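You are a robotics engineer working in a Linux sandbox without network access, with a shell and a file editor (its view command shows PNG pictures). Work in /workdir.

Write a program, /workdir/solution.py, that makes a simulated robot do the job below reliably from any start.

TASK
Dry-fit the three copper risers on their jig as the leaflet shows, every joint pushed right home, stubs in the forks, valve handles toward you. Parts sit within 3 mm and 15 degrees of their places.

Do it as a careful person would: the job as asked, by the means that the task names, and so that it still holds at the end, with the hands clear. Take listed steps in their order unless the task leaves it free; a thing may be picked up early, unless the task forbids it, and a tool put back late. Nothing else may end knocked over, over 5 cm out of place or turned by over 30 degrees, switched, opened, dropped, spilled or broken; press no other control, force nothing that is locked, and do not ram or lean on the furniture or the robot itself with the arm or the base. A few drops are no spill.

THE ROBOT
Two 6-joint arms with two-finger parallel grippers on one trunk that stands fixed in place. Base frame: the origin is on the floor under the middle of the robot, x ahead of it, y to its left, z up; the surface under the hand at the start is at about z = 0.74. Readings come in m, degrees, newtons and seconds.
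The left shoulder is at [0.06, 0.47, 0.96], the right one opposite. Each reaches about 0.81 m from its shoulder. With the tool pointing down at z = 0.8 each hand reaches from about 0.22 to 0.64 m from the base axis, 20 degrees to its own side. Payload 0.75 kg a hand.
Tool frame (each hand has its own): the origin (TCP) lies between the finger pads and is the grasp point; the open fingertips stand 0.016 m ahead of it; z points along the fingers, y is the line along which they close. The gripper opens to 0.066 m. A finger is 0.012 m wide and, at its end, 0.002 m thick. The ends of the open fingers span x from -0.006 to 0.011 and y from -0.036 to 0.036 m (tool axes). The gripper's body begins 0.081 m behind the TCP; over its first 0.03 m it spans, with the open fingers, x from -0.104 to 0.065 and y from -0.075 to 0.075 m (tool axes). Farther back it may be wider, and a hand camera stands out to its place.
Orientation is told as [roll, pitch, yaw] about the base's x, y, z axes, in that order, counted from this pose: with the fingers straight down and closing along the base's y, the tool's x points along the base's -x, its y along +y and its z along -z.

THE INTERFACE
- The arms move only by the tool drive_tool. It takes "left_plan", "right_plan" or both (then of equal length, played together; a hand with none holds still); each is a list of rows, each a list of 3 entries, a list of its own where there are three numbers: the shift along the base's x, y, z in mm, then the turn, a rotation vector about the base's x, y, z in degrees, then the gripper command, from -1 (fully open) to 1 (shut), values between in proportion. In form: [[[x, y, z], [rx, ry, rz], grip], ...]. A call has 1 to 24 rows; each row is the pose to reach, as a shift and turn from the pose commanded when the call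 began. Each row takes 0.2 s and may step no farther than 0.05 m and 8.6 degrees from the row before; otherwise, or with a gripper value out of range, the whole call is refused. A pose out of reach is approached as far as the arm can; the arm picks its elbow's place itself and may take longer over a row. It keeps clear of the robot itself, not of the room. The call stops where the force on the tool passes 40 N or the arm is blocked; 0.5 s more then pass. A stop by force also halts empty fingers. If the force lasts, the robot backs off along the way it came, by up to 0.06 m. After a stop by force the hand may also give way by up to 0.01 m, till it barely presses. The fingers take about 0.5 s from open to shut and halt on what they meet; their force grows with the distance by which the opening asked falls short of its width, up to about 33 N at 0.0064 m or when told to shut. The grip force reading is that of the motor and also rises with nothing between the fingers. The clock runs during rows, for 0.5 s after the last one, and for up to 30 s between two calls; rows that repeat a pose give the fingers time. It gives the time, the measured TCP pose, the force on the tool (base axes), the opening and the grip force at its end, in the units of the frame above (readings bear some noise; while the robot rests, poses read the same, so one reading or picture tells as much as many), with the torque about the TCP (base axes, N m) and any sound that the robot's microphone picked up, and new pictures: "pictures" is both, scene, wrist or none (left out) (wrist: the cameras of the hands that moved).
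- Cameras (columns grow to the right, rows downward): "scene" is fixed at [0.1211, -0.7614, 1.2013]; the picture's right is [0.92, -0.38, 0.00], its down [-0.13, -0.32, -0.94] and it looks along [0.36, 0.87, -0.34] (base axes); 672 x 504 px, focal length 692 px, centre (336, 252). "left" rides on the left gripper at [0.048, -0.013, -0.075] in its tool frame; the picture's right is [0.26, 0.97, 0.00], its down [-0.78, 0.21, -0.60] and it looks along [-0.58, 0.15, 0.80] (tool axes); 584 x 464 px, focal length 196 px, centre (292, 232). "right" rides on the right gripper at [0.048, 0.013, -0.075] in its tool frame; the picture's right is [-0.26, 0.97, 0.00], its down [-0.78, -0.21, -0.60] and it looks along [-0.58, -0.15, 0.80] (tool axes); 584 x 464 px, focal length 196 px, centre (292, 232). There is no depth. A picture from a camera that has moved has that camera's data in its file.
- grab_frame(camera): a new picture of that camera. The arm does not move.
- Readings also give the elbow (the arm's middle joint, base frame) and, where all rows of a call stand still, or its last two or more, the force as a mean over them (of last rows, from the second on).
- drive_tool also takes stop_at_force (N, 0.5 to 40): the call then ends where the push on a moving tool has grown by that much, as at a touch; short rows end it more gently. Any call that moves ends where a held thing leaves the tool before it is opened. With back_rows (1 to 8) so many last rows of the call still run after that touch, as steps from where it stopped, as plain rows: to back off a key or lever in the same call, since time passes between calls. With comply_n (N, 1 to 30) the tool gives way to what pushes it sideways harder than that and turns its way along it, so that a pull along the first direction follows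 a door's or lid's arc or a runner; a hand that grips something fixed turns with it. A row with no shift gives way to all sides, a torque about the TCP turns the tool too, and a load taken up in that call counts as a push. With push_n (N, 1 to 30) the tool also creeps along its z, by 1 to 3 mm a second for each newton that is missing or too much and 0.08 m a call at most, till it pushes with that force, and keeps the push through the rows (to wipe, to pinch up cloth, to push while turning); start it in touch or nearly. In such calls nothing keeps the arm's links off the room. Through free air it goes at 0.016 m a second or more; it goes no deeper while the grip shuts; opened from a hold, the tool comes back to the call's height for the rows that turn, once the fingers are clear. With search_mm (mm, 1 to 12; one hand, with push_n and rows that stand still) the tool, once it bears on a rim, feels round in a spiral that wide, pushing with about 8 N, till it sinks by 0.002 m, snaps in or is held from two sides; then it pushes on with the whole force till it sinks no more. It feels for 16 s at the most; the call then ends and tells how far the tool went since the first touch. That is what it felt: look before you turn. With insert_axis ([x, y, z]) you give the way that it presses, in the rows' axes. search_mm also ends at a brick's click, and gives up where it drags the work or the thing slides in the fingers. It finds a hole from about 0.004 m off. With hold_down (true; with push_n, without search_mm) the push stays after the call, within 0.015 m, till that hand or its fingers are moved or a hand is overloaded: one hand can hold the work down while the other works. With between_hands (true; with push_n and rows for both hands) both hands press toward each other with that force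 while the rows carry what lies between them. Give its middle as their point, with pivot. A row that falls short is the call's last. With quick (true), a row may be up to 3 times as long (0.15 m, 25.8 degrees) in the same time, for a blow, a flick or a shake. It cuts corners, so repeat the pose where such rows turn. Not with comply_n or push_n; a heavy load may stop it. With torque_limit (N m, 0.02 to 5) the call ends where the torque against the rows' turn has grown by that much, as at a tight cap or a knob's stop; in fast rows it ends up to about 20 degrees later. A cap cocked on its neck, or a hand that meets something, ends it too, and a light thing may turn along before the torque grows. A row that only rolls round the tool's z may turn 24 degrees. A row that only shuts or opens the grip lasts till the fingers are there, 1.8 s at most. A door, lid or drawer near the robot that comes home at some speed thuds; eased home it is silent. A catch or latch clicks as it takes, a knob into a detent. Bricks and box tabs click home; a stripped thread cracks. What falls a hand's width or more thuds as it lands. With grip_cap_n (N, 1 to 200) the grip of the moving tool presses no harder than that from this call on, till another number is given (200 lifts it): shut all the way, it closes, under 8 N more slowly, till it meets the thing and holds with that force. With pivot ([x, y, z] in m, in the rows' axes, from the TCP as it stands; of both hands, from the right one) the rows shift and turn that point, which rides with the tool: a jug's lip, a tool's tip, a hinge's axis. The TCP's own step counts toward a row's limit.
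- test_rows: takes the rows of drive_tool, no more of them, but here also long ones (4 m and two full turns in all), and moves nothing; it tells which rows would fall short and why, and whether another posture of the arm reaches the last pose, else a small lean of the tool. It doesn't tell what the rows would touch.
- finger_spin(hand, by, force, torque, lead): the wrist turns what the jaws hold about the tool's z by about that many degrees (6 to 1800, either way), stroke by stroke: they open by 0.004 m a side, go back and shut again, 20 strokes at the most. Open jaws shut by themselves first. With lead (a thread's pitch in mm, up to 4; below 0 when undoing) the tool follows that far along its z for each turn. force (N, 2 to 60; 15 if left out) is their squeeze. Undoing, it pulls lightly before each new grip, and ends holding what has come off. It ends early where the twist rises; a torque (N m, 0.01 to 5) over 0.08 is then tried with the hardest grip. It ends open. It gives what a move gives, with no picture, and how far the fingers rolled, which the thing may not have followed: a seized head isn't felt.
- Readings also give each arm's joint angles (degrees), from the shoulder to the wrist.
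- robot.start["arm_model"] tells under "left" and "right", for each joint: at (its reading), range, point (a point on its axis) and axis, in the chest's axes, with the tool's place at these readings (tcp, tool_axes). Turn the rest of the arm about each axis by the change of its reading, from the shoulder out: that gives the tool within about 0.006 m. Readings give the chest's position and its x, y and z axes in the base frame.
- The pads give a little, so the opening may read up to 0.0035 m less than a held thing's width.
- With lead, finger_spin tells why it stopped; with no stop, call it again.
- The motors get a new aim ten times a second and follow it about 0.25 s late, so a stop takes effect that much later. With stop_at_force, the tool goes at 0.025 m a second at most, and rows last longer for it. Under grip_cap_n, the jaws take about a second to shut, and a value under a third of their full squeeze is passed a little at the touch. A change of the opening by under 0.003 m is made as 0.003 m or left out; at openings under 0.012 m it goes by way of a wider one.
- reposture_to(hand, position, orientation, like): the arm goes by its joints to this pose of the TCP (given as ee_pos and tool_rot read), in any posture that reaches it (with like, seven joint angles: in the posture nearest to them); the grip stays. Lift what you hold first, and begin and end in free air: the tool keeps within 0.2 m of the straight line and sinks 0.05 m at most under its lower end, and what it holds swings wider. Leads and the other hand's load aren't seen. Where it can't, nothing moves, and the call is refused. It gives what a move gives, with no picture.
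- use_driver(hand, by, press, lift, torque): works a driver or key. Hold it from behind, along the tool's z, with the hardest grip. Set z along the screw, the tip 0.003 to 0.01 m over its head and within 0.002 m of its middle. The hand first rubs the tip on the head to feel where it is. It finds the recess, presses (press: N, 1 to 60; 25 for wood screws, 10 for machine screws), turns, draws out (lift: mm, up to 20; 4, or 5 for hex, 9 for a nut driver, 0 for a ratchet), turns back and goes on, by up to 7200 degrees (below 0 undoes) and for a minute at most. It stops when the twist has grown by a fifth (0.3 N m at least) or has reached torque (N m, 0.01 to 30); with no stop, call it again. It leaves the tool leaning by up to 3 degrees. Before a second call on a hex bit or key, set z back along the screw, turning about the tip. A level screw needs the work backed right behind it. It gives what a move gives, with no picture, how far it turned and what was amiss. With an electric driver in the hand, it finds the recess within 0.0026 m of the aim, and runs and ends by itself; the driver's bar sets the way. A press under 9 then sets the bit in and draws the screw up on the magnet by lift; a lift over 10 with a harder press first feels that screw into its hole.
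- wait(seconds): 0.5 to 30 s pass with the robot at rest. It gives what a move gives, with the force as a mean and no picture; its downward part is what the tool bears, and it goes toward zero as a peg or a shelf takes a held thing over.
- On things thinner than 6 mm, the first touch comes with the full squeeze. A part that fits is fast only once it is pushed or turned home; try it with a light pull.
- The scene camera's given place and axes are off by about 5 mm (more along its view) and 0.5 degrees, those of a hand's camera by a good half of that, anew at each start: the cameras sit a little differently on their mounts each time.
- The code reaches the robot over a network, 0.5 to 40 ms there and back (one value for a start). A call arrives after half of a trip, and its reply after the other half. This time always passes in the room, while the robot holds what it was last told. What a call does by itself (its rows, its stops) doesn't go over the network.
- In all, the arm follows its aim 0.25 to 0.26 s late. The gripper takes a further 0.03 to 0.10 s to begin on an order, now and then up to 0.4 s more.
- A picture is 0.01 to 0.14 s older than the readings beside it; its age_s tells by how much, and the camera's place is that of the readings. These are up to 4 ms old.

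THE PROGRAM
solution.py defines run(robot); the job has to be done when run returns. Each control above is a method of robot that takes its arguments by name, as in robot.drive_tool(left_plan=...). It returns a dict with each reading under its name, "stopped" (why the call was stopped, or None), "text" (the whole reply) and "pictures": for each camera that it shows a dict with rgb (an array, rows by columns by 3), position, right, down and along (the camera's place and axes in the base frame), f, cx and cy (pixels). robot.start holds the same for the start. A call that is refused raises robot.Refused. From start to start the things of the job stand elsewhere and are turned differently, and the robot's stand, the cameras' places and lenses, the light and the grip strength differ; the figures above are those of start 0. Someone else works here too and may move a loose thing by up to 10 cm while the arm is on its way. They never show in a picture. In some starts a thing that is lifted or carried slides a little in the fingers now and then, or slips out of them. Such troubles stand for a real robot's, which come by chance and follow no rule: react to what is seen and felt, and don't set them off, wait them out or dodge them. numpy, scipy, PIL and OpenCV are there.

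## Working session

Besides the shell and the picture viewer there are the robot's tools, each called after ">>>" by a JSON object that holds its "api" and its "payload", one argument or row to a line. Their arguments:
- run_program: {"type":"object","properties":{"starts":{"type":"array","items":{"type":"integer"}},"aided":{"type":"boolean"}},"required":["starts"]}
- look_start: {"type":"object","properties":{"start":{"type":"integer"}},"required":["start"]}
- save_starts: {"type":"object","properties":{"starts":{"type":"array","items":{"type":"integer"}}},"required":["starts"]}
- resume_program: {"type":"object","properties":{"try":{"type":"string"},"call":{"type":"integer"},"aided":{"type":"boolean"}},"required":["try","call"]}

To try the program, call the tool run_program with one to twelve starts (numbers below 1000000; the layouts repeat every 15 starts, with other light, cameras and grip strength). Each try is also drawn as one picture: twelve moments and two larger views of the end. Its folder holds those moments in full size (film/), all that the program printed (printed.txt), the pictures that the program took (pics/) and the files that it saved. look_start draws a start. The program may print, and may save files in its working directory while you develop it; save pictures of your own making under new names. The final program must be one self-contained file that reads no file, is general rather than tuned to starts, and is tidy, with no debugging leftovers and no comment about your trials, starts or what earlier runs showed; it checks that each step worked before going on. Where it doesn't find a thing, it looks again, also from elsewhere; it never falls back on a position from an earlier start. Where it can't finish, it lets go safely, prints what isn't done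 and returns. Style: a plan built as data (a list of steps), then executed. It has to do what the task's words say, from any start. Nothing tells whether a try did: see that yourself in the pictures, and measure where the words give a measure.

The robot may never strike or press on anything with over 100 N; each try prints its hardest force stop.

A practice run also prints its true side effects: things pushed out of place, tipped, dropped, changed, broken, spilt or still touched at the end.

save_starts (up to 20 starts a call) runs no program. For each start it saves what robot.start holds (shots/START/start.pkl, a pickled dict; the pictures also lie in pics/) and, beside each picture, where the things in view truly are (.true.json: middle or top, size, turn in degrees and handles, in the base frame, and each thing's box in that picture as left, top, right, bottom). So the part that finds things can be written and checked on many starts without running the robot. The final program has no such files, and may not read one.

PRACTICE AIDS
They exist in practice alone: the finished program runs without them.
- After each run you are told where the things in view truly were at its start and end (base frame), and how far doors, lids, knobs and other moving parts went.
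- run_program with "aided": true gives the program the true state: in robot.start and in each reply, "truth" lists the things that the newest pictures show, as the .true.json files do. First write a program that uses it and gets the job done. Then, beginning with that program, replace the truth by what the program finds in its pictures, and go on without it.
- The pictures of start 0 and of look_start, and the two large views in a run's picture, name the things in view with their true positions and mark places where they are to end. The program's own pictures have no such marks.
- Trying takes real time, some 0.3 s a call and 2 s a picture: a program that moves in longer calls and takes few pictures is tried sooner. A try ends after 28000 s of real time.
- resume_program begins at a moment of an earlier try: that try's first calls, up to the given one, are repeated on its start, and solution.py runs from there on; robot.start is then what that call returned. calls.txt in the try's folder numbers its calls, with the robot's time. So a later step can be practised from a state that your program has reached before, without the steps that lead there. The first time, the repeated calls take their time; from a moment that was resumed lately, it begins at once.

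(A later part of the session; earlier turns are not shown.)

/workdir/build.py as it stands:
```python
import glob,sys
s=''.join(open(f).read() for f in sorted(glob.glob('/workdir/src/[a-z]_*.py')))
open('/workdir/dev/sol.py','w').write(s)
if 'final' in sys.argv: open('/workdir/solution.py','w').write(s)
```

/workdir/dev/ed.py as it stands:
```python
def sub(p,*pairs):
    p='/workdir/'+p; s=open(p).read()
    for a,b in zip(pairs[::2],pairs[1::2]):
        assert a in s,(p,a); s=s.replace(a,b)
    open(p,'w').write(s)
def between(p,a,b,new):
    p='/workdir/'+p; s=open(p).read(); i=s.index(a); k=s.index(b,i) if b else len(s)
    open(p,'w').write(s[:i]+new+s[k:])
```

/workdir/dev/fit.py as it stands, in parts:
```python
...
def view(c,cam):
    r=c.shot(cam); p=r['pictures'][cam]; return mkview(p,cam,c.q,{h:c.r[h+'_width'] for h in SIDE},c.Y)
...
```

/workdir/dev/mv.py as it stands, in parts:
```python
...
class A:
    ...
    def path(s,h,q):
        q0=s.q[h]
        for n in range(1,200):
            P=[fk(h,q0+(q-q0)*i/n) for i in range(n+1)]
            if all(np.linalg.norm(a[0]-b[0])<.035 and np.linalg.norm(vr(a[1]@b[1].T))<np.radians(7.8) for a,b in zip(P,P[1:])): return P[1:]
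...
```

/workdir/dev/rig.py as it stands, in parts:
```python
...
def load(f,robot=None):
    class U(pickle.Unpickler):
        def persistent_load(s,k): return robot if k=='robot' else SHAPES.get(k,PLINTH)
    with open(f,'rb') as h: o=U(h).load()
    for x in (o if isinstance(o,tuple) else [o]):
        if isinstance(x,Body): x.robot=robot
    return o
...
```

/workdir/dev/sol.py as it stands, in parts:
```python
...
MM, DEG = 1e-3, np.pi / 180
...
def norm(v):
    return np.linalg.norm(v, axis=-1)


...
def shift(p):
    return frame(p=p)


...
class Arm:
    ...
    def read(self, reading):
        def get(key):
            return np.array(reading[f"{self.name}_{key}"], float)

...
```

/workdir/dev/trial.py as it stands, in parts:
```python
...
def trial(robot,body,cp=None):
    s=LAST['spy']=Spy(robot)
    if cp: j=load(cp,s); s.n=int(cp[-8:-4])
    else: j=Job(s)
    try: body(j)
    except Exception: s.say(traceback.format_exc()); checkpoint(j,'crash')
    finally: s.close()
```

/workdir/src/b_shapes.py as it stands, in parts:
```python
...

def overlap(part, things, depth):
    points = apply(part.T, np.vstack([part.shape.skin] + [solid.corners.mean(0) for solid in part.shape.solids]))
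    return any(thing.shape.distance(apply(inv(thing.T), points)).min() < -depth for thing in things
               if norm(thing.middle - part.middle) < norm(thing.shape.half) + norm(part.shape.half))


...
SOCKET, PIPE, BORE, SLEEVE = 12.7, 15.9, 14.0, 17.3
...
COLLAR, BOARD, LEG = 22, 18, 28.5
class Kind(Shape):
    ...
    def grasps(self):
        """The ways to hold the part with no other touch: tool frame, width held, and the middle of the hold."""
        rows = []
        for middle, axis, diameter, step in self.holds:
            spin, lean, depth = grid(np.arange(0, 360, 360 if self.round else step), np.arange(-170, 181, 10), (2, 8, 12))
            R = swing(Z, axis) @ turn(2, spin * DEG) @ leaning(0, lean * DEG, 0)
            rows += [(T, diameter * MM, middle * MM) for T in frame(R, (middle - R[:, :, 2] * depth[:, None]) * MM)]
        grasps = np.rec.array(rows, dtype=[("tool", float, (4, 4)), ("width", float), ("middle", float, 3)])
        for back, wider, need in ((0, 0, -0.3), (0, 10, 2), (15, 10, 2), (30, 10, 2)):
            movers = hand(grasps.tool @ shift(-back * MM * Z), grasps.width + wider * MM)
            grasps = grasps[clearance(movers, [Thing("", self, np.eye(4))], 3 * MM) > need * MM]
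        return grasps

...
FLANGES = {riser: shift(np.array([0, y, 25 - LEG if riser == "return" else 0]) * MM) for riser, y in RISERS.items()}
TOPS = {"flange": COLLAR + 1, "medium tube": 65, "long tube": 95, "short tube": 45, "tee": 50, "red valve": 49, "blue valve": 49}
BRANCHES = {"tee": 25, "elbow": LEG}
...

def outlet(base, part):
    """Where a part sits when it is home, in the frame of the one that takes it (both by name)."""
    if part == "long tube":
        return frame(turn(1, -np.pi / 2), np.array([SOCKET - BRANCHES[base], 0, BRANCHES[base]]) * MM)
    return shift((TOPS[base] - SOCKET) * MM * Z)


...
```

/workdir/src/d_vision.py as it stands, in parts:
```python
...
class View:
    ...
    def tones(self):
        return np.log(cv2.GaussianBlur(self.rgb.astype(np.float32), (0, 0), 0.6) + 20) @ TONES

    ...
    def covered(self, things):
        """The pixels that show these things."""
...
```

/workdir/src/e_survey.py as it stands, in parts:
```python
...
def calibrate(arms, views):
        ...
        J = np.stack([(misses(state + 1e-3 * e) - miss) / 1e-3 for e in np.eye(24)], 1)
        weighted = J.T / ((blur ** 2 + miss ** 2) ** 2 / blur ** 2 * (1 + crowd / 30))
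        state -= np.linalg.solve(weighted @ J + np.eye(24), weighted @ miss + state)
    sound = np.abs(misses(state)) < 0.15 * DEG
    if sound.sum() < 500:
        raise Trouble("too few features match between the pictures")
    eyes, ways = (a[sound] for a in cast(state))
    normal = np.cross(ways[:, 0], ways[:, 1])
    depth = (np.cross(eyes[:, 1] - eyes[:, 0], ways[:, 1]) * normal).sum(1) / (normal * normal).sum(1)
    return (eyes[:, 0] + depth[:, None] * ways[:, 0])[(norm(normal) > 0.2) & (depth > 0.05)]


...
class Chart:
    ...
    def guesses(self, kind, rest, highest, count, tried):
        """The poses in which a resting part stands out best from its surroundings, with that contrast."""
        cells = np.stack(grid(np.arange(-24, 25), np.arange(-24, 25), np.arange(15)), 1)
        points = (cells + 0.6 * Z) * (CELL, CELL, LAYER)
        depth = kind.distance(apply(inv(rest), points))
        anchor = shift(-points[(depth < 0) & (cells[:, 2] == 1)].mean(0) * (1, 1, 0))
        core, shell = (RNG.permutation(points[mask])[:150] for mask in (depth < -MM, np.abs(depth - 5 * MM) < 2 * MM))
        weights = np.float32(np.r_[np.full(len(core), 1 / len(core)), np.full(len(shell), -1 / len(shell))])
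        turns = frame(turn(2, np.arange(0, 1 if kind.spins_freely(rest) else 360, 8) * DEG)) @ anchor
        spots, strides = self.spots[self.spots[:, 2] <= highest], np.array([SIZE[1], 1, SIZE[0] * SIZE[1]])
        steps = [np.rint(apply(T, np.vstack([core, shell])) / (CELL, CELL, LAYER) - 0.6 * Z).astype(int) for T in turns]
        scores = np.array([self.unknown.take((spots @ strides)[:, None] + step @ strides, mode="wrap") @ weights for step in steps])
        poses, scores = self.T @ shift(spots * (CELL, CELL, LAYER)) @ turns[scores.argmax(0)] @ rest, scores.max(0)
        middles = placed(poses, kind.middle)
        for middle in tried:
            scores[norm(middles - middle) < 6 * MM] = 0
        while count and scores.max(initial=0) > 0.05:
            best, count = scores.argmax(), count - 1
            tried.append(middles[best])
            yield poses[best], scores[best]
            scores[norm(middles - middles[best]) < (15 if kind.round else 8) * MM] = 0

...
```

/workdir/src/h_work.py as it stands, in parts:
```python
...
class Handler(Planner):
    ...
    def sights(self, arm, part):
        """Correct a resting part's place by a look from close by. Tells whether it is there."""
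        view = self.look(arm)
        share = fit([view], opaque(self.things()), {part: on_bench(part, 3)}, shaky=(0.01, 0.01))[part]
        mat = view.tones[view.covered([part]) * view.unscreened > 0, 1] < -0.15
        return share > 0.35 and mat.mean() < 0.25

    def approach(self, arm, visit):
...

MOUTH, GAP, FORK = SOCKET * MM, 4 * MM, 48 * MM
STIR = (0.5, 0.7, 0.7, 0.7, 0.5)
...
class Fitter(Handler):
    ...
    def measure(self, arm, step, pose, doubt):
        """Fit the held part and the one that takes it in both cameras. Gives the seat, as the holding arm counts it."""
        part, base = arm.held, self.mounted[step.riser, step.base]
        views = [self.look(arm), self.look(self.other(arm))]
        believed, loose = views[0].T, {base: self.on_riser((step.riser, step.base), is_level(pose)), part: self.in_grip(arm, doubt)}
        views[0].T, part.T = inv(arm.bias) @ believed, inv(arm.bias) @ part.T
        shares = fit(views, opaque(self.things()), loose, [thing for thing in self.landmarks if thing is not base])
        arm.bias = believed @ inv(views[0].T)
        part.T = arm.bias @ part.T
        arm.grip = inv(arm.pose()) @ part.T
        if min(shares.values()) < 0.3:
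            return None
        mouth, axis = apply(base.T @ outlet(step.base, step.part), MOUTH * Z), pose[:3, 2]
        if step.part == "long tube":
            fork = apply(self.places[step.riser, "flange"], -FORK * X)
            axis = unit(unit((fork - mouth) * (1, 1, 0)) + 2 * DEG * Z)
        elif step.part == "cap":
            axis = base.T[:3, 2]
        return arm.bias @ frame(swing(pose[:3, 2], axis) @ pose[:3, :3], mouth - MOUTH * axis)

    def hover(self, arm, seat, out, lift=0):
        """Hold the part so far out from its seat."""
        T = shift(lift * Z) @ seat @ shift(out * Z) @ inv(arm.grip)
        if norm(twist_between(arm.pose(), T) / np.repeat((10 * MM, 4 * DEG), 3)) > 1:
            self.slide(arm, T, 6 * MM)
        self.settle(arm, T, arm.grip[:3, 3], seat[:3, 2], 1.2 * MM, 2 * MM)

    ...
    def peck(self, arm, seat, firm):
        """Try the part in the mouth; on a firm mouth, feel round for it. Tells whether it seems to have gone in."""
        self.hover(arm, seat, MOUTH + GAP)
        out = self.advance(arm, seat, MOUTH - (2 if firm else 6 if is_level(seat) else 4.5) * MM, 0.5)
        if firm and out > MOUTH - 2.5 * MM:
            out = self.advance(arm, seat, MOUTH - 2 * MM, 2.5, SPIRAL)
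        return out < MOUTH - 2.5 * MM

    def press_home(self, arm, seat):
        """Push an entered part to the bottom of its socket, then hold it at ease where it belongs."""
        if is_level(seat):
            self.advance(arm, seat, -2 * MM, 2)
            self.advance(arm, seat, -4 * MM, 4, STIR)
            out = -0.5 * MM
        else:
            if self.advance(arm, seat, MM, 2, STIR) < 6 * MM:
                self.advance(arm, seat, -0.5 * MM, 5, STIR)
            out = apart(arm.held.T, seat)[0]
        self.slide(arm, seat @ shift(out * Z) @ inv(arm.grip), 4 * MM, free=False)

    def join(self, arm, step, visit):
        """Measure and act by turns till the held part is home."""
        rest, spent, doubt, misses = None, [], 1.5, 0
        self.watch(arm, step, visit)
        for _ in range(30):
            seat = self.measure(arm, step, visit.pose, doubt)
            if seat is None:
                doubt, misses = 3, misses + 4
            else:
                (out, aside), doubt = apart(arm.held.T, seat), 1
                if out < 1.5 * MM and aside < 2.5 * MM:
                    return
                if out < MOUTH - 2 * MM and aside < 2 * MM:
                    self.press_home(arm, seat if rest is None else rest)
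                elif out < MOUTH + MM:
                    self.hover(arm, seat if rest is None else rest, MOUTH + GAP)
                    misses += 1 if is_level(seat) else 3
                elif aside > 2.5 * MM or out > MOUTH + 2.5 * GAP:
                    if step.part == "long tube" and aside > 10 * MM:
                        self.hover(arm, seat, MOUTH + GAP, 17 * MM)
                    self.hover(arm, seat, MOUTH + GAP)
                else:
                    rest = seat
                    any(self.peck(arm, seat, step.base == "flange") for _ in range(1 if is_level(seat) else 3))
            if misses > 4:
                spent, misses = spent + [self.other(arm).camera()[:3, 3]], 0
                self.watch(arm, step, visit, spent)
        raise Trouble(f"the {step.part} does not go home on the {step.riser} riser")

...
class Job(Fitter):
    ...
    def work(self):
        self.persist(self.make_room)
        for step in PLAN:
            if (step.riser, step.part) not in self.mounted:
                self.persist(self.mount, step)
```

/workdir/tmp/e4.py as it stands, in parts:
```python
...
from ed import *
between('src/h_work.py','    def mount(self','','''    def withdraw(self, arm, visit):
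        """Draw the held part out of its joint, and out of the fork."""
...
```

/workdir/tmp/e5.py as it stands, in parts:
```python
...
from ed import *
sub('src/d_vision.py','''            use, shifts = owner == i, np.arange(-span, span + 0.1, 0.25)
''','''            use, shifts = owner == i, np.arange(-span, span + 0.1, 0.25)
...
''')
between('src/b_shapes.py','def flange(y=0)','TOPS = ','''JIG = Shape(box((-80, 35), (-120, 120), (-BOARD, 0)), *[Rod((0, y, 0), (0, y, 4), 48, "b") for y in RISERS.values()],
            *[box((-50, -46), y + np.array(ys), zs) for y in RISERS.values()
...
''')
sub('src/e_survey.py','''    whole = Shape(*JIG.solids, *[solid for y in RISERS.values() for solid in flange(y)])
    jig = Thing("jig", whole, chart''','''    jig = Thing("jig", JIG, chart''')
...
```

```bash
cd /workdir; cat runs/034_start0/exp.txt | cut -c1-260
```

```text
[327 8s] take long tube@[-156, -107] R c6.3 hold[0, 0, 47] d12 az79/t9/r-180 > az0/t10/r-180 STAGE[-170, 10, -10]
[331 22s]   sight True 0.80 [ 0.3  0.2 -1.1] [ 0. -0.  0.] [ 394.3 -104.4  745.6] long(390,-107,748 t90 y-11)
[335 30s]   width 0.0144
[342 48s]   set down
[342 50s] take long tube@[-171, 9] L c5.4 hold[0, 0, 54] d12 az0/t20/r-180 > az-0/t20/r179
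[348 61s]   sight True 0.74 [-0.5  0.6  0.2] [ 0.  0. -1.] [378.1  12.7 746.3] long(375,10,748 t90 y-90)
[351 66s]   width 0.0144
[354 77s]   watch d148 axis92 own74
[356 79s]   meas [24.2 -0.4 19.8] tilt 2 0.61 0.56 bias [-0.1  0.5 -0.1] slip [-0.5  0.1  0.2] [-0. -0. -0.] tee[0.7 -0.3 -0.7|-1 -0 -1] medi(545,80,800 t0 y-6) tee(537,80,845 t0 y-90) long(467,79,869 t90 y-86)
[358 83s]      hover [17.7  1. ]
[360 86s]      hover [17.3  0.3]
[362 88s]   meas [-0.2  0.1 16.9] tilt 0 0.67 0.66 bias [-0.2  0.6  0.1] slip [-0.3  0.2  0.1] [-0. -0. -0.] tee[0.4 0.0 -0.8|-2 0 0] medi(545,80,800 t0 y-6) tee(537,80,845 t0 y-90) long(469,80,846 t92 y-143)
[362 88s]      hover [16.9  0.2]
[363 90s]      push to 6.7 0.5N -> 6.5 aside 0.8 [-3.2, 2.5, -0.7]
[365 92s]   meas [ 0.2 -0.9  6.6] tilt 3 0.55 0.57 bias [-0.3  0.8  0.1] slip [-0.3  0.5  0.2] [-1.  0.  0.] tee[0.5 0.2 -0.7|-0 -0 -2] medi(545,80,800 t0 y-6) tee(537,80,845 t0 y-91) long(479,81,847 t92 y-120)
[366 95s]      push to -2.0 2N -> -3.1 aside 1.4 [-8.6, 6.4, 1.6]
[367 98s]      push to -4.0 4N -> -4.5 aside 1.7 [-5.5, -0.7, 4.1]
[370 103s]   meas [ 0.7 -0.2  0.5] tilt 1 0.56 0.64 bias [-0.1  0.9 -0. ] slip [-0.6  0.3  0.2] [-1. -0. -0.] tee[1.7 0.4 -0.8|-1 0 0] medi(545,80,801 t1 y-4) tee(538,81,845 t1 y-89) long(487,80,847 t92 y-160)
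[375 109s]   gauge tee[1.0 -0.0 -0.7|-1 1 -2]0.57 long[0.2 -0.2 -1.1|0 -1 1]0.75 medi(545,80,801 t1 y-4) tee(538,80,845 t1 y-89) long(486,79,845 t89 y7)
[377 113s] == hot long tube clock 839 cpu 14
[377 114s] take long tube@[68, -201] R c6.7 hold[0, 0, 54] d12 az52/t14/r133 > az30/t11/r-149
[382 124s]   sight True 0.81 [-0.4 -0.2 -0.5] [0. 0. 0.] [ 617.9 -197.8  745.9] long(613,-201,748 t90 y8)
[386 130s]   width 0.0144
[389 150s]   watch d176 axis70 own73
[391 152s]   meas [23.2  0.9 19.6] tilt 7 0.55 0.47 bias [-0.1 -0.5 -1. ] slip [-0.5  0.2  2.8] [ 0. -1. -1.] elbo[1.0 -1.2 -1.0|-0 -1 4] medi(545,-80,797 t0 y88) elbo(535,-80,835 t90 y90) long(465,-78,867 t91 y94)
[393 156s]      hover [17.1  1.2]
[395 162s]      hover [15.9  1.1]
[397 164s]   meas [ 0.2 -1.6 14.5] tilt 6 0.60 0.69 bias [-0.4 -0.2 -1.1] slip [-0.2 -0.   3. ] [-0.  0. -0.] elbo[0.3 -0.6 -0.1|0 -1 0] medi(545,-80,797 t0 y88) elbo(535,-80,835 t90 y90) long(468,-76,846 t91 y86)
[398 166s]      hover [16.8  1. ]
[399 170s]      push to 6.7 0.5N -> 9.1 aside 0.8 [-2.8, -1.8, 2.8]
[401 172s]   meas [ 0.   0.1 10.4] tilt 2 0.55 0.72 bias [-0.1 -0.3 -1.2] slip [ 0.5 -0.2  2.1] [ 0.  1. -1.] elbo[1.7 0.3 0.3|1 0 1] medi(546,-80,797 t2 y88) elbo(537,-80,836 t90 y90) long(473,-79,846 t91 y92)
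[402 177s]      push to -2.0 2N -> 1.1 aside 1.3 [-2.7, 0.2, 4.6]
[403 182s]      push to -4.0 4N -> 0.3 aside 2.0 [-8.4, -3.1, 4.9]
[406 190s]   meas [-0.1  0.4  3.9] tilt 2 0.46 0.57 bias [-0.5 -0.5 -1.3] slip [ 0.9 -0.1 -0.6] [ 0.  4. -1.] elbo[1.9 -0.6 0.4|1 1 -1] medi(546,-80,797 t2 y87) elbo(537,-80,836 t91 y89) long(479,-79,845 t89 y85)
[407 194s]      push to -2.0 2N -> -2.6 aside 1.1 [0.3, 1.4, -0.7]
[408 199s]      push to -4.0 4N -> -4.0 aside 1.5 [-5.7, 0.3, 3.8]
[411 206s]   meas [ 0.7 -0.2 -0.7] tilt 2 0.54 0.70 bias [-0.4 -0.3 -1.1] slip [ 1.4  0.1 -1.6] [ 0.  5. -0.] elbo[-0.3 -0.1 -0.0|1 1 -1] medi(545,-80,797 t1 y87) elbo(535,-80,835 t90 y89) long(481,-79,846 t91 y93)
[416 215s]   gauge elbo[0.1 -0.1 1.1|2 -1 -1]0.55 long[-0.3 0.9 -0.6|0 -3 -1]0.67 medi(545,-80,797 t0 y87) elbo(535,-80,837 t89 y89) long(481,-79,844 t88 y81)
[417 220s] == return long tube clock 920 cpu 19
[417 222s] take cap@[-249, -31] L c4.5 hold[0, 0, 11] d12 az-110/t50/r-0 > az-14/t41/r161
[423 238s]   sight True 0.67 [-1.  -2.6 -0.5] [-0. -0.  0.] [299.4 -31.  745.2] cap(296,-31,747 t0 y83)
[426 245s]   width 0.0164
[428 261s]   watch d105 axis102 own75
[430 263s]   meas [ 3.6  0.8 25.4] tilt 2 0.53 0.52 bias [ 0.3  0.1 -0. ] slip [ 0.5  0.5 -0.8] [ 0. -2. -1.] long[-2.9 -0.2 -0.4|-0 -1 0] medi(545,0,801 t1 y-42) tee(538,0,845 t179 y90) long(486,0,845 t89 y-11) cap(415,1,849 t90 y91)
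[431 266s]      hover [16.9  0.5]
[433 268s]   meas [ 0.3  0.5 20.5] tilt 1 0.63 0.56 bias [ 0.2  0.1 -0.2] slip [ 0.6  0.3 -1.3] [ 1. -2. -1.] long[0.5 -0.2 -0.5|-0 -1 0] medi(545,0,801 t1 y-42) tee(538,0,845 t179 y90) long(486,0,845 t89 y-11) cap(423,0,845 t92 y95)
[434 271s]      hover [17.   0.7]
[435 275s]      push to 6.7 0.5N -> 10.7 aside 3.3 [-5.3, 2.6, 0.9]
[437 277s]   meas [-2.6 -0.9 12. ] tilt 4 0.45 0.58 bias [ 0.2  0.3 -0.2] slip [ 0.9  0.2 -1.5] [-0.  0. -1.] long[2.0 -0.9 0.2|-0 -0 2] medi(546,0,801 t2 y-42) cap(433,-3,843 t93 y94) long(488,-1,845 t89 y-57) tee(540,1,846 t178 y92)
[439 285s]      hover [16.2  0.7]
[441 286s]   meas [-0.2 -1.3 16.5] tilt 1 0.65 0.53 bias [0.2 0.2 0.1] slip [ 1.1  0.  -1.6] [ 0. -1. -0.] long[0.8 0.7 -0.3|-0 -1 -1] medi(546,0,801 t1 y-42) cap(428,1,844 t91 y91) tee(538,0,845 t179 y89) long(487,1,845 t89 y48)
[442 289s]      hover [16.4  0.4]
[443 292s]      push to 6.7 0.5N -> 6.2 aside 0.6 [0.4, -2.7, -0.7]
[445 294s]   meas [-0.7  0.5  6.2] tilt 1 0.67 0.58 bias [0.2 0.1 0.2] slip [ 0.7 -0.1 -1.5] [-0. -0.  0.] long[0.6 0.8 -0.3|-0 0 -1] medi(545,0,801 t1 y-42) tee(538,0,845 t180 y89) long(486,1,845 t90 y69) cap(438,2,845 t91 y90)
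[446 297s]      push to -2.0 2N -> -1.6 aside 1.2 [-3.3, 2.2, -0.1]
[447 303s]      push to -4.0 4N -> -5.5 aside 1.0 [-5.5, 1.2, 3.2]
[450 310s]   meas [-0.4  0.8 -2.1] tilt 1 0.70 0.57 bias [0.1 0.1 0.3] slip [ 0.8 -0.3 -1.8] [-0. -0.  0.] long[0.1 1.0 -0.1|-0 -0 -1] medi(546,0,801 t1 y-43) tee(539,0,845 t179 y89) long(487,1,845 t90 y-69) cap(446,2,845 t91 y91)
[455 318s]   gauge long[0.4 0.9 -0.6|-0 -1 -1]0.70 cap[0.8 1.6 -1.1|0 1 1]0.36 medi(545,0,801 t1 y-43) cap(445,2,844 t91 y90) tee(538,0,845 t179 y89) long(486,1,845 t89 y-36)
[456 324s] == cold cap clock 990 cpu 24
[456 325s] take cap@[99, 160] L c6.0 hold[0, 0, 11] d12 az-30/t30/r-0 > az-10/t62/r159
[460 333s]   sight True 0.73 [-0.6  0.6 -0.3] [ 0. -0.  0.] [646.9 164.4 744.2] cap(643,160,747 t0 y-131)
[464 341s]   width 0.0164
[468 359s]   watch d134 axis90 own76
[470 361s]   meas [ 3.   1.1 28.7] tilt 3 0.58 0.68 bias [0.  0.5 0.2] slip [ 1.1  0.  -0.7] [ 2.  2. -2.] long[0.8 -0.5 -0.1|0 -1 1] medi(545,80,801 t1 y-4) tee(538,80,845 t1 y-89) long(486,79,845 t89 y7) cap(415,80,847 t91 y90)
[472 366s]      hover [15.5  0.4]
[474 368s]   meas [ 0.2  0.1 15.5] tilt 0 0.69 0.70 bias [0.  0.6 0.5] slip [ 1.1 -0.  -1.2] [ 2.  2. -2.] long[0.3 -0.5 -0.2|0 -1 1] medi(545,80,801 t1 y-4) cap(428,79,844 t91 y88) tee(538,80,845 t1 y-89) long(486,79,845 t89 y7)
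[474 368s]      hover [15.5  0.3]
[475 372s]      push to 6.7 0.5N -> 6.2 aside 1.1 [-0.2, -0.9, -0.5]
[477 374s]   meas [0.1 0.3 6.3] tilt 1 0.71 0.57 bias [0.1 0.7 0.8] slip [ 1.5  0.  -1.3] [ 2.  3. -2.] long[0.5 -0.3 0.1|-0 -1 0] medi(545,80,801 t1 y-4) tee(538,80,845 t1 y-90) cap(437,80,845 t91 y87) long(487,80,845 t90 y13)
[478 378s]      push to -2.0 2N -> -3.1 aside 1.5 [-0.6, -0.8, -0.6]
[479 384s]      push to -4.0 4N -> -5.2 aside 1.3 [-6.0, 1.1, 3.8]
[482 393s]   meas [ 0.1  0.1 -1.9] tilt 2 0.68 0.56 bias [-0.1  0.6  0.6] slip [ 1.5  0.1 -1.3] [ 2.  4. -2.] long[-0.1 -0.7 -0.1|-0 -1 -1] medi(545,80,801 t1 y-4) cap(445,80,844 t90 y88) tee(538,79,845 t1 y-90) long(486,80,845 t89 y81)
[487 400s]   gauge long[0.2 -0.7 0.1|-0 -1 -1]0.66 cap[1.9 0.1 -0.7|-0 -2 -1]0.55 medi(545,80,801 t1 y-4) cap(445,80,844 t91 y88) tee(538,79,845 t1 y-90) long(486,80,845 t89 y80)
[489 405s] == hot cap clock 1047 cpu 29
[489 407s] take cap@[84, -126] R c6.1 hold[0, 0, 11] d12 az70/t50/r-0 > az26/t45/r-145
[494 420s]   sight True 0.69 [ 0.4  0.2 -0.9] [ 0.  0. -0.] [ 634.2 -122.5  744.6] cap(629,-126,747 t0 y5)
[498 429s]   width 0.0164
[502 450s]   watch d128 axis94 own86
[504 452s]   meas [ 5.8  0.6 24.6] tilt 1 0.49 0.46 bias [-0.3 -0.3 -0.5] slip [ 1.3  0.3 -0.2] [-1.  1.  1.] long[-1.2 0.7 0.0|0 -1 -0] medi(545,-80,797 t0 y87) elbo(535,-80,837 t89 y89) long(481,-79,844 t88 y81) cap(414,-78,851 t90 y90)
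[505 455s]      hover [17.1  0.4]
[507 457s]   meas [ 0.9  0.2 17.6] tilt 1 0.42 0.59 bias [-0.4 -0.3 -0.5] slip [ 2.  -0.1 -1.1] [-0.  0.  1.] long[-0.6 0.6 0.1|0 -1 -0] medi(545,-80,797 t0 y87) elbo(535,-80,837 t89 y89) long(481,-79,844 t88 y81) cap(421,-79,845 t91 y91)
[507 457s]      hover [17.6  1. ]
[508 461s]      push to 6.7 0.5N -> 5.4 aside 0.6 [-0.3, 0.2, 3.0]
[510 463s]   meas [0.2 0.3 6.8] tilt 2 0.71 0.59 bias [-0.1 -0.3 -1. ] slip [ 1.7 -0.2 -0.8] [0. 0. 0.] long[0.5 0.4 0.0|0 -0 1] medi(545,-80,797 t0 y87) elbo(536,-80,836 t90 y89) cap(433,-80,844 t91 y91) long(482,-80,845 t89 y88)
[511 468s]      push to -2.0 2N -> -4.0 aside 1.1 [-0.9, 0.1, 1.5]
[512 474s]      push to -4.0 4N -> -6.0 aside 1.2 [-4.7, -0.8, 3.5]
[515 481s]   meas [-0.  -0.6 -0.4] tilt 1 0.67 0.52 bias [-0.2 -0.3 -1. ] slip [ 1.8 -0.1 -1. ] [ 1.  2. -0.] long[-1.1 0.0 0.0|-0 -1 -0] medi(545,-80,797 t1 y87) elbo(536,-80,836 t90 y91) cap(439,-80,844 t91 y90) long(482,-80,845 t89 y85)
[520 488s]   gauge long[1.2 -0.3 -0.1|0 -2 1]0.72 cap[-0.7 -0.4 -1.4|-0 -1 -1]0.50 medi(545,-80,797 t1 y87) elbo(536,-80,836 t89 y90) cap(439,-80,843 t92 y90) long(482,-80,845 t88 y83)
[522 492s] == return cap clock 1109 cpu 35
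[522 495s] take short tube@[-80, 279] L c3.5 hold[0, 0, 25] d12 az70/t39/r-1 > az-42/t40/r-0
[527 506s]   sight True 0.69 [-0.2  0.6  0.4] [-0.  0. -0.] [468.3 281.9 760. ] shor(465,277,762 t0 y-109)
[530 511s]   width 0.0144
[532 521s]   watch d104 axis61 own83
[534 523s]   meas [-0.2  0.9 27.7] tilt 2 0.55 0.53 bias [-0.1  0.2 -0.7] slip [1.2 0.7 0.7] [-1.  0.  1.] tee[0.7 -0.1 -0.3|-1 0 -1] medi(545,0,801 t1 y-43) cap(445,2,844 t91 y90) tee(538,0,845 t179 y89) long(486,1,845 t89 y-36) shor(545,0,907 t1 y141)
[535 525s]      hover [16.7  0.8]
[537 527s]   meas [-1.4  0.7 15.6] tilt 1 0.61 0.73 bias [-0.1  0.5 -0.2] slip [1.6 0.8 1. ] [-1. -0.  1.] tee[0.9 -0.4 -0.0|-0 1 -2] medi(545,0,801 t1 y-43) cap(445,2,844 t91 y90) tee(538,0,845 t179 y89) long(486,1,845 t89 y-36) shor(545,0,896 t2 y142)
[538 528s]      hover [17.4  0.8]
[539 531s]      push to 8.2 0.5N -> 10.8 aside 2.4 [-1.5, 0.1, 2.9]
[540 534s]      hover [15.2  0.8]
[541 536s]      push to 8.2 0.5N -> 7.8 aside 0.3 [-2.6, 2.2, 1.2]
[543 538s]   meas [0.6 0.5 8. ] tilt 0 0.61 0.75 bias [-0.   0.4 -0.4] slip [1.5 0.9 1.2] [-1. -0.  1.] tee[0.3 -0.7 -0.2|1 1 -1] medi(545,0,800 t0 y-43) cap(444,1,844 t91 y90) tee(537,0,845 t179 y89) long(486,0,845 t89 y0) shor(546,-1,888 t1 y141)
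[544 542s]      push to 1.0 2N -> -0.8 aside 1.1 [-7.2, 6.2, 3.0]
[545 544s]      push to -0.5 5N -> -0.7 aside 1.0 [0.4, -0.2, 6.3]
[548 549s]   meas [ 0.6  0.6 -0.6] tilt 1 0.60 0.71 bias [ 0.1  0.6 -0.3] slip [1.7 0.6 0.9] [-0. -0.  0.] tee[0.6 0.3 -0.1|-0 1 -0] medi(545,0,801 t1 y-43) cap(444,1,844 t91 y91) tee(538,1,845 t179 y90) long(485,1,845 t89 y-28) shor(547,1,880 t1 y142)
[553 555s]   gauge tee[0.3 -0.2 -0.1|-0 1 -1]0.61 shor[1.1 0.3 -0.7|-0 1 0]0.67 medi(545,0,801 t0 y-43) cap(444,1,844 t91 y91) tee(537,0,845 t179 y89) long(485,1,845 t89 y2) shor(546,0,880 t1 y142)
[554 559s] == cold short tube clock 1172 cpu 40
[554 561s] take short tube@[-193, 336] L c3.3 hold[0, 0, 32] d8 az30/t40/r-0 > az-30/t40/r-0
[557 566s]   sight True 0.64 [ 3.4  0.2 -1.8] [-0. -0.  0.] [358.6 338.4 757.9] shor(353,333,762 t0 y53)
[562 573s]   width 0.0144
[565 585s]   watch d132 axis78 own83
[567 586s]   meas [-2.3  2.  28.9] tilt 4 0.55 0.68 bias [ 0.1  0.5 -0.5] slip [ 0.5  0.5 -0.8] [ 0.  4. -0.] tee[0.7 -1.1 -0.8|-0 1 -1] medi(545,80,801 t1 y-4) cap(445,80,844 t91 y88) tee(538,79,845 t1 y-90) long(486,80,845 t89 y80) shor(541,82,910 t1 y-7)
[570 591s]      hover [16.1  0.7]
[572 593s]   meas [-0.7  0.8 15.6] tilt 2 0.52 0.51 bias [0.2 0.3 0. ] slip [ 0.6  0.2 -2. ] [ 0.  2. -0.] tee[1.0 -1.0 -0.2|-0 1 -2] medi(545,80,801 t1 y-4) cap(445,80,844 t91 y88) tee(538,79,845 t1 y-90) long(486,80,845 t89 y80) shor(542,81,897 t4 y-7)
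[572 593s]      hover [15.6  1. ]
[573 596s]      push to 8.2 0.5N -> 12.0 aside 1.2 [-7.4, 5.7, 3.0]
[575 600s]      hover [16.4  0.3]
[576 602s]      push to 8.2 0.5N -> 9.8 aside 1.2 [-1.7, 2.3, 1.0]
[578 604s]   meas [ 0.7 -0.9 10.7] tilt 2 0.59 0.54 bias [0.  0.4 0.2] slip [ 0.8  0.3 -2.6] [-0.  1.  0.] tee[0.7 -0.5 -0.8|-0 2 -1] medi(545,80,800 t0 y-4) tee(538,80,845 t1 y-90) cap(445,80,845 t90 y90) long(486,80,845 t90 y82) shor(545,79,891 t2 y-7)
[579 609s]      push to 1.0 2N -> -0.6 aside 0.7 [1.0, -0.5, 1.5]
[580 611s]      push to -0.5 5N -> -1.2 aside 0.6 [-0.4, 0.6, 7.3]
[583 615s]   meas [-0.1 -0.2 -0.1] tilt 0 0.42 0.66 bias [-0.1  0.8  0.1] slip [ 1.8 -0.2 -3.8] [ 0.  1. -0.] tee[-0.1 -0.3 -0.6|1 1 -1] medi(545,80,800 t0 y-5) cap(444,80,844 t91 y89) tee(537,80,845 t1 y-90) long(485,80,845 t89 y-1) shor(545,80,880 t0 y-7)
[588 623s]   gauge tee[0.5 -0.5 -0.6|-0 1 0]0.50 shor[1.1 -0.3 -1.2|1 -0 0]0.61 medi(545,80,801 t0 y-5) cap(444,80,844 t91 y89) tee(537,80,845 t1 y-90) long(485,80,845 t89 y-17) shor(545,80,880 t1 y-7)
[590 629s] == hot short tube clock 1236 cpu 45
[590 632s] take blue valve@[-153, 112] L c4.0 hold[0, 0, 20] d2 az-16/t20/r-2 > az55/t20/r-0 STAGE[-170, 80, 7]
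[593 640s]   sight False 0.58 [ 1.  -0.5 -1. ] [-0. -0.  0.] [397.1 113.9 761.3] 
[593 640s] RECOVER a blue valve is not where it was ['persist', 'mount', 'fetch', 'carry', 'take']
[602 681s] == recovered, missing [] clock 1274 cpu 59
[602 681s] take blue valve@[-153, 112] L c4.0 hold[0, 0, 20] d2 az-16/t21/r-1 > az55/t20/r-0 STAGE[-170, 80, 7]
[605 688s]   sight False 0.57 [ 1.3 -0.4 -0.8] [0. 0. 1.] [396.9 113.9 761.5] 
[605 688s] Traceback (most recent call last):
  File "/workdir/dev/trial.py", line 66, in trial
    try: body(j)
         ~~~~^^^
  File "solution.py", line 8, in body
    j.work()
    ~~~~~~^^
  File "/workdir/dev/sol.py", line 1822, in work
    self.persist(self.mount, step)
    ~~~~~~~~~~~~^^^^^^^^^^^^^^^^^^
  File "/workdir/dev/sol.py", line 1816, in persist
    raise trouble
  File "/workdir/dev/sol.py", line 1812, in persist
    return action(*arguments)
  File "/workdir/dev/trial.py", line 19, in g
    r=f(j,*a,**k)
  File "/workdir/dev/sol.py", line 1768, in mount
    move = self.fetch(step)
  File "/workdir/dev/sol.py", line 1628, in fetch
    self.carry(part, move)
    ~~~~~~~~~~^^^^^^^^^^^^
  File "/workdir/dev/sol.py", line 1617, in carry
    self.take(part, move)
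    ~~~~~~~~~^^^^^^^^^^^^
  File "/workdir/dev/trial.py", line 19, in g
    r=f(j,*a,**k)
  File "/workdir/dev/sol.py", line 1578, in take
    raise Lost(part)
sol.Lost: a blue valve is not where it was

[605 688s] == crash clock 1280 cpu 59
```

View /workdir/runs/034_start0/film.png

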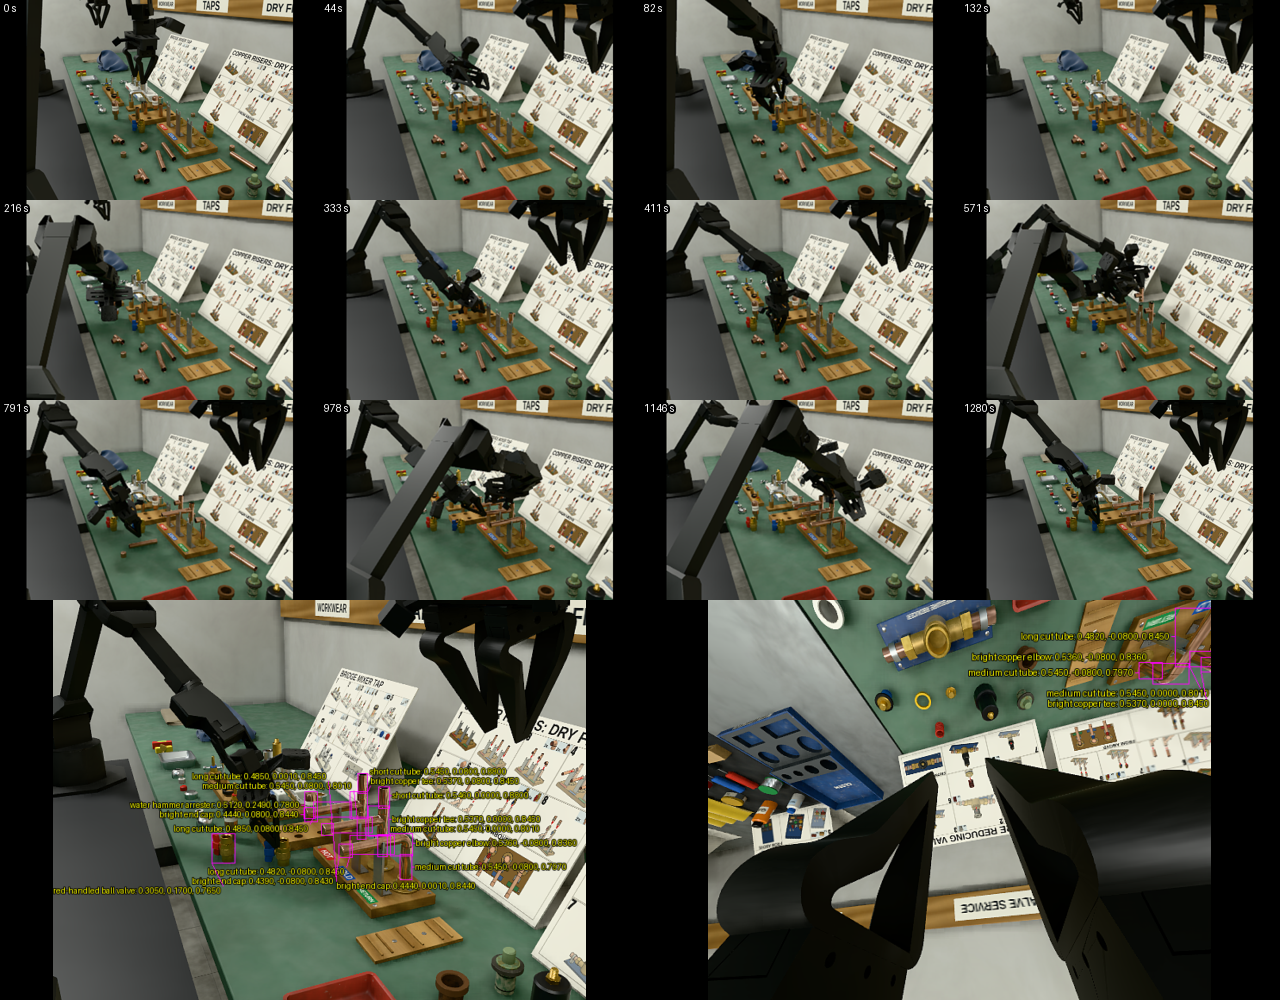

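```bash
cd /workdir; ls runs/034_start0/film; python3 -c "
import json;d=json.load(open('shots/0/pics/000_scene.true.json'));print(json.dumps(d)[:1500])" 2>/dev/null || find shots -name '*.true.json' | head -3
```

```text
00_0s.png
01_44s.png
02_82s.png
03_132s.png
04_216s.png
05_333s.png
06_411s.png
07_571s.png
08_791s.png
09_978s.png
10_1146s.png
11_1280s.png
{"time_s": 0.0, "things": [{"name": "medium cut tube", "centre": [0.408, 0.172, 0.778], "size": [0.016, 0.016, 0.065], "yaw": 90.0, "tilt": 0, "foot_top_z": [0.746, 0.811], "box": [274, 269, 285, 305]}, {"name": "medium cut tube", "centre": [0.456, 0.218, 0.778], "size": [0.016, 0.016, 0.065], "yaw": 90.0, "tilt": 0, "foot_top_z": [0.746, 0.811], "box": [294, 255, 305, 289]}, {"name": "medium cut tube", "centre": [0.504, 0.172, 0.778], "size": [0.016, 0.016, 0.065], "yaw": 90.0, "tilt": 0, "foot_top_z": [0.746, 0.811], "box": [333, 261, 343, 295]}, {"name": "bright copper tee", "centre": [0.299, 0.065, 0.749], "size": [0.017, 0.033, 0.05], "yaw": -164.0, "tilt": 90, "foot_top_z": [0.74, 0.757], "box": [214, 339, 248, 365]}, {"name": "bright copper tee", "centre": [0.309, -0.16, 0.749], "size": [0.017, 0.033, 0.05], "yaw": -178.0, "tilt": 90, "foot_top_z": [0.74, 0.757], "box": [270, 424, 311, 464]}, {"name": "bright copper elbow", "centre": [0.367, -0.015, 0.749], "size": [0.017, 0.037, 0.037], "yaw": 149.0, "tilt": 90, "foot_top_z": [0.74, 0.757], "box": [283, 357, 307, 385]}, {"name": "long cut tube", "centre": [0.613, -0.201, 0.748], "size": [0.016, 0.016, 0.095], "yaw": 8.0, "tilt": 90, "foot_top_z": [0.74, 0.756], "box": [512, 381, 583, 432]}, {"name": "bright end cap", "centre": [0.643, 0.16, 0.747], "size": [0.017, 0.017, 0.015], "yaw": -131.0, "tilt": 0, "foot_top_z": [0.74, 0.755], "box": [414, 283, 425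, 296]}, {"name": "long cut tube", "centre": [0.432, -0.066, 0.74
```

```bash
cd /workdir; cat > tmp/e6.py <<'EOF'
import sys; sys.path.insert(0,'/workdir/dev')
from ed import *
sub('src/b_shapes.py','TOPS = {"flange": COLLAR + 1,','DEPTHS = {"medium tube": 11.7, "cap": 13.7}\nTOPS = {"flange": COLLAR,',
'''def outlet(base, part):''','''def depth(part):
    """How deep a part goes into its joint, by its name."""
    return DEPTHS.get(part, SOCKET) * MM


def outlet(base, part):''','return shift((TOPS[base] - SOCKET) * MM * Z)','return shift((TOPS[base] * MM - depth(part)) * Z)')
sub('src/h_work.py','''        mat = view.tones[view.covered([part]) * view.unscreened > 0, 1] < -0.15
        return share > 0.35 and mat.mean() < 0.25
''','''        _, redness, warmth = view.tones[view.covered([part]) * view.unscreened > 0].T
        return share > 0.35 and np.mean((redness < -0.15) & (warmth > -0.25)) < 0.25
''','MOUTH, GAP, FORK = SOCKET * MM, 4 * MM, 48 * MM','GAP, FORK = 4 * MM, 48 * MM',
'outlet(step.base, step.part), MOUTH * Z)','outlet(step.base, step.part), depth(step.part) * Z)','mouth - MOUTH * axis','mouth - depth(step.part) * axis',
'''        self.hover(arm, seat, MOUTH + GAP)
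        out = self.advance''','''        mouth = depth(arm.held.name)
        self.hover(arm, seat, mouth + GAP)
        out = self.advance''',
"rest, spent, doubt, misses = None, [], 1.5, 0","mouth, rest, spent, doubt, misses = depth(step.part), None, [], 1.5, 0",'MOUTH','mouth',
'''            out = -0.5 * MM
''','''            out = -MM
''')
sub('src/d_vision.py','''    depth = (np.cross(eyes''','''    far = (np.cross(eyes''','depth[:, None] * ways[:, 0])[(norm(normal) > 0.2) & (depth > 0.05)]','far[:, None] * ways[:, 0])[(norm(normal) > 0.2) & (far > 0.05)]')
sub('src/e_survey.py','depth = kind.distance','outside = kind.distance','(depth < 0) & (cells','(outside < 0) & (cells','(depth < -MM, np.abs(depth - 5 * MM)','(outside < -MM, np.abs(outside - 5 * MM)')
sub('src/b_shapes.py','def overlap(part, things, depth):','def overlap(part, things, by):','.min() < -depth for','.min() < -by for','spin, lean, depth = grid','spin, lean, past = grid','R[:, :, 2] * depth[:, None]','R[:, :, 2] * past[:, None]')
EOF
python3 tmp/e6.py && python3 build.py; grep -n "depth" src/*.py; cat > solution.py <<'EOF'
import sys; sys.path.insert(0,'/workdir/dev')
from trial import *
sol.TRIES=2
def body(j):
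    j.work()
def run(robot): trial(robot,body,'/workdir/runs/034_start0/cp0590.pkl')
EOF
```

```text
src/b_shapes.py:178:def overlap(part, things, depth):
src/b_shapes.py:180:    return any(thing.shape.distance(apply(inv(thing.T), points)).min() < -depth for thing in things
src/b_shapes.py:245:            spin, lean, depth = grid(np.arange(0, 360, 360 if self.round else step), np.arange(-170, 181, 10), (2, 8, 12))
src/b_shapes.py:247:            rows += [(T, diameter * MM, middle * MM) for T in frame(R, (middle - R[:, :, 2] * depth[:, None]) * MM)]
src/b_shapes.py:337:def depth(part):
src/b_shapes.py:346:    return shift((TOPS[base] * MM - depth(part)) * Z)
src/e_survey.py:55:    depth = (np.cross(eyes[:, 1] - eyes[:, 0], ways[:, 1]) * normal).sum(1) / (normal * normal).sum(1)
src/e_survey.py:56:    return (eyes[:, 0] + depth[:, None] * ways[:, 0])[(norm(normal) > 0.2) & (depth > 0.05)]
src/e_survey.py:160:        depth = kind.distance(apply(inv(rest), points))
src/e_survey.py:161:        anchor = shift(-points[(depth < 0) & (cells[:, 2] == 1)].mean(0) * (1, 1, 0))
src/e_survey.py:162:        core, shell = (RNG.permutation(points[mask])[:150] for mask in (depth < -MM, np.abs(depth - 5 * MM) < 2 * MM))
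src/h_work.py:149:        mouth, axis = apply(base.T @ outlet(step.base, step.part), depth(step.part) * Z), pose[:3, 2]
src/h_work.py:155:        return arm.bias @ frame(swing(pose[:3, 2], axis) @ pose[:3, :3], mouth - depth(step.part) * axis)
src/h_work.py:171:        mouth = depth(arm.held.name)
src/h_work.py:192:        mouth, rest, spent, doubt, misses = depth(step.part), None, [], 1.5, 0
Traceback (most recent call last):
  File "/workdir/tmp/e6.py", line 24, in <module>
    sub('src/d_vision.py','''    depth = (np.cross(eyes''','''    far = (np.cross(eyes''','depth[:, None] * ways[:, 0])[(norm(normal) > 0.2) & (depth > 0.05)]','far[:, None] * ways[:, 0])[(norm(normal) > 0.2) & (far > 0.05)]')
    ~~~^^^^^^^^^^^^^^^^^^^^^^^^^^^^^^^^^^^^^^^^^^^^^^^^^^^^^^^^^^^^^^^^^^^^^^^^^^^^^^^^^^^^^^^^^^^^^^^^^^^^^^^^^^^^^^^^^^^^^^^^^^^^^^^^^^^^^^^^^^^^^^^^^^^^^^^^^^^^^^^^^^^^^^^^^^^^^^^^^^^^^^^^^^^^^^^^^^^^^^^^^^^^^^^^^^^^^^^^^^^
  File "/workdir/dev/ed.py", line 4, in sub
    assert a in s,(p,a); s=s.replace(a,b)
           ^^^^^^
AssertionError: ('/workdir/src/d_vision.py', '    depth = (np.cross(eyes')
```

>>> {"api": "resume_program", "payload": {
  "try": "034_start0",
  "call": 590,
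  "aided": true
}}

```text
start 0: the program ran to its end; ended at 1275 s after 16 calls; force stops 0; side effects: none; picture: runs/035_start0/film.png
truly, at the start (base frame, m): medium cut tube middle [0.408, 0.172, 0.778], turned 90.0 degrees; medium cut tube middle [0.456, 0.218, 0.778], turned 90.0 degrees; medium cut tube middle [0.504, 0.172, 0.778], turned 90.0 degrees; bright copper tee middle [0.299, 0.065, 0.749], turned -164.0 degrees; bright copper tee middle [0.309, -0.16, 0.749], turned -178.0 degrees; bright copper elbow middle [0.367, -0.015, 0.749], turned 149.0 degrees; long cut tube middle [0.613, -0.201, 0.748], turned 8.0 degrees; bright end cap middle [0.643, 0.16, 0.747], turned -131.0 degrees; long cut tube middle [0.432, -0.066, 0.748], turned -3.0 degrees; bright end cap middle [0.629, -0.126, 0.747], turned 5.0 degrees; long cut tube middle [0.39, -0.107, 0.748], turned -11.0 degrees; bright end cap middle [0.296, -0.031, 0.747], turned 83.0 degrees; short cut tube middle [0.465, 0.277, 0.762], turned -109.0 degrees; short cut tube middle [0.353, 0.333, 0.762], turned 53.0 degrees; red-handled ball valve middle [0.612, -0.007, 0.765], turned -178.0 degrees; water hammer arrester middle [0.512, 0.249, 0.78], turned -34.0 degrees
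truly, at the end (base frame, m): medium cut tube middle [0.545, 0.0, 0.801], turned -41.0 degrees; medium cut tube middle [0.545, -0.08, 0.797], turned 90.0 degrees; medium cut tube middle [0.545, 0.08, 0.801], turned -4.0 degrees; bright copper tee middle [0.537, 0.081, 0.845], turned -90.0 degrees; bright copper tee middle [0.537, 0.0, 0.845], turned 90.0 degrees; bright copper elbow middle [0.536, -0.08, 0.836], turned 91.0 degrees; long cut tube middle [0.483, -0.08, 0.845], turned 88.0 degrees; bright end cap middle [0.442, 0.08, 0.844], turned 90.0 degrees; long cut tube middle [0.485, -0.001, 0.845], turned -27.0 degrees; bright end cap middle [0.44, -0.081, 0.844], turned 90.0 degrees; long cut tube middle [0.483, 0.081, 0.845], turned 23.0 degrees; bright end cap middle [0.452, -0.007, 0.747], turned 24.0 degrees; short cut tube middle [0.545, -0.001, 0.88], turned 140.0 degrees; short cut tube middle [0.549, 0.079, 0.889], turned -8.0 degrees; red-handled ball valve middle [0.305, 0.17, 0.765], turned -149.0 degrees; water hammer arrester middle [0.512, 0.249, 0.78], turned -34.0 degrees
Trying again: a blue valve is not where it was.
Trying again: a blue valve is not where it was.
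```

```bash
cd /workdir; cat runs/035_start0/exp.txt | sed -E 's/(cap|long|medi)\([^)]*\) ?//g' | cut -c1-260
```

```text
[590 3s] take blue valve@[-153, 112] L c4.0 hold[0, 0, 20] d2 az-16/t20/r-2 > az55/t20/r-0 STAGE[-170, 80, 7]
[593 9s]   sight False 0.54 [ 1.2 -0.7 -1.1] [-0. -0. -0.] [397.3 113.9 761.2] 
[593 9s] RECOVER a blue valve is not where it was ['persist', 'mount', 'fetch', 'carry', 'take']
[603 30s] == recovered, missing [] clock 1268 cpu 8
[603 30s] take blue valve@[-154, 112] L c6.9 hold[0, 0, 43] d12 az-60/t41/r-1 > az-30/t40/r-0
[606 35s]   sight False 0.54 [ 2.3 -1.2 -0.1] [ 0.  0. -2.] [397.1 113.7 762.2] blue(392,111,765 t0 y-120)
[606 35s] Traceback (most recent call last):
  File "/workdir/dev/trial.py", line 66, in trial
    try: body(j)
         ~~~~^^^
  File "solution.py", line 5, in body
    j.work()
    ~~~~~~^^
  File "/workdir/dev/sol.py", line 1822, in work
    self.persist(self.mount, step)
    ~~~~~~~~~~~~^^^^^^^^^^^^^^^^^^
  File "/workdir/dev/sol.py", line 1816, in persist
    raise trouble
  File "/workdir/dev/sol.py", line 1812, in persist
    return action(*arguments)
  File "/workdir/dev/trial.py", line 19, in g
    r=f(j,*a,**k)
  File "/workdir/dev/sol.py", line 1768, in mount
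    move = self.fetch(step)
  File "/workdir/dev/sol.py", line 1626, in fetch
    self.take(part, move)
    ~~~~~~~~~^^^^^^^^^^^^
  File "/workdir/dev/trial.py", line 19, in g
    r=f(j,*a,**k)
  File "/workdir/dev/sol.py", line 1578, in take
    raise Lost(part)
sol.Lost: a blue valve is not where it was

[606 35s] == crash clock 1275 cpu 8
```

```bash
cd /workdir; cat > tmp/e6.py <<'EOF'
import sys; sys.path.insert(0,'/workdir/dev')
from ed import *
sub('src/e_survey.py','''    depth = (np.cross(eyes''','''    far = (np.cross(eyes''','depth[:, None] * ways[:, 0])[(norm(normal) > 0.2) & (depth > 0.05)]','far[:, None] * ways[:, 0])[(norm(normal) > 0.2) & (far > 0.05)]') if 'depth[:, None] * ways' in open('src/e_survey.py').read() else 0
sub('src/e_survey.py','depth = kind.distance','outside = kind.distance','(depth < 0) & (cells','(outside < 0) & (cells','(depth < -MM, np.abs(depth - 5 * MM)','(outside < -MM, np.abs(outside - 5 * MM)')
sub('src/b_shapes.py','def overlap(part, things, depth):','def overlap(part, things, by):','.min() < -depth for','.min() < -by for','spin, lean, depth = grid','spin, lean, past = grid','R[:, :, 2] * depth[:, None]','R[:, :, 2] * past[:, None]')
EOF
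python3 tmp/e6.py && python3 build.py && grep -n "depth" dev/sol.py | cut -c1-120 && grep -n warmth dev/sol.py
```

```text
494:def depth(part):
503:    return shift((TOPS[base] * MM - depth(part)) * Z)
1692:        mouth, axis = apply(base.T @ outlet(step.base, step.part), depth(step.part) * Z), pose[:3, 2]
1698:        return arm.bias @ frame(swing(pose[:3, 2], axis) @ pose[:3, :3], mouth - depth(step.part) * axis)
1714:        mouth = depth(arm.held.name)
1735:        mouth, rest, spent, doubt, misses = depth(step.part), None, [], 1.5, 0
1555:        _, redness, warmth = view.tones[view.covered([part]) * view.unscreened > 0].T
1556:        return share > 0.35 and np.mean((redness < -0.15) & (warmth > -0.25)) < 0.25
```

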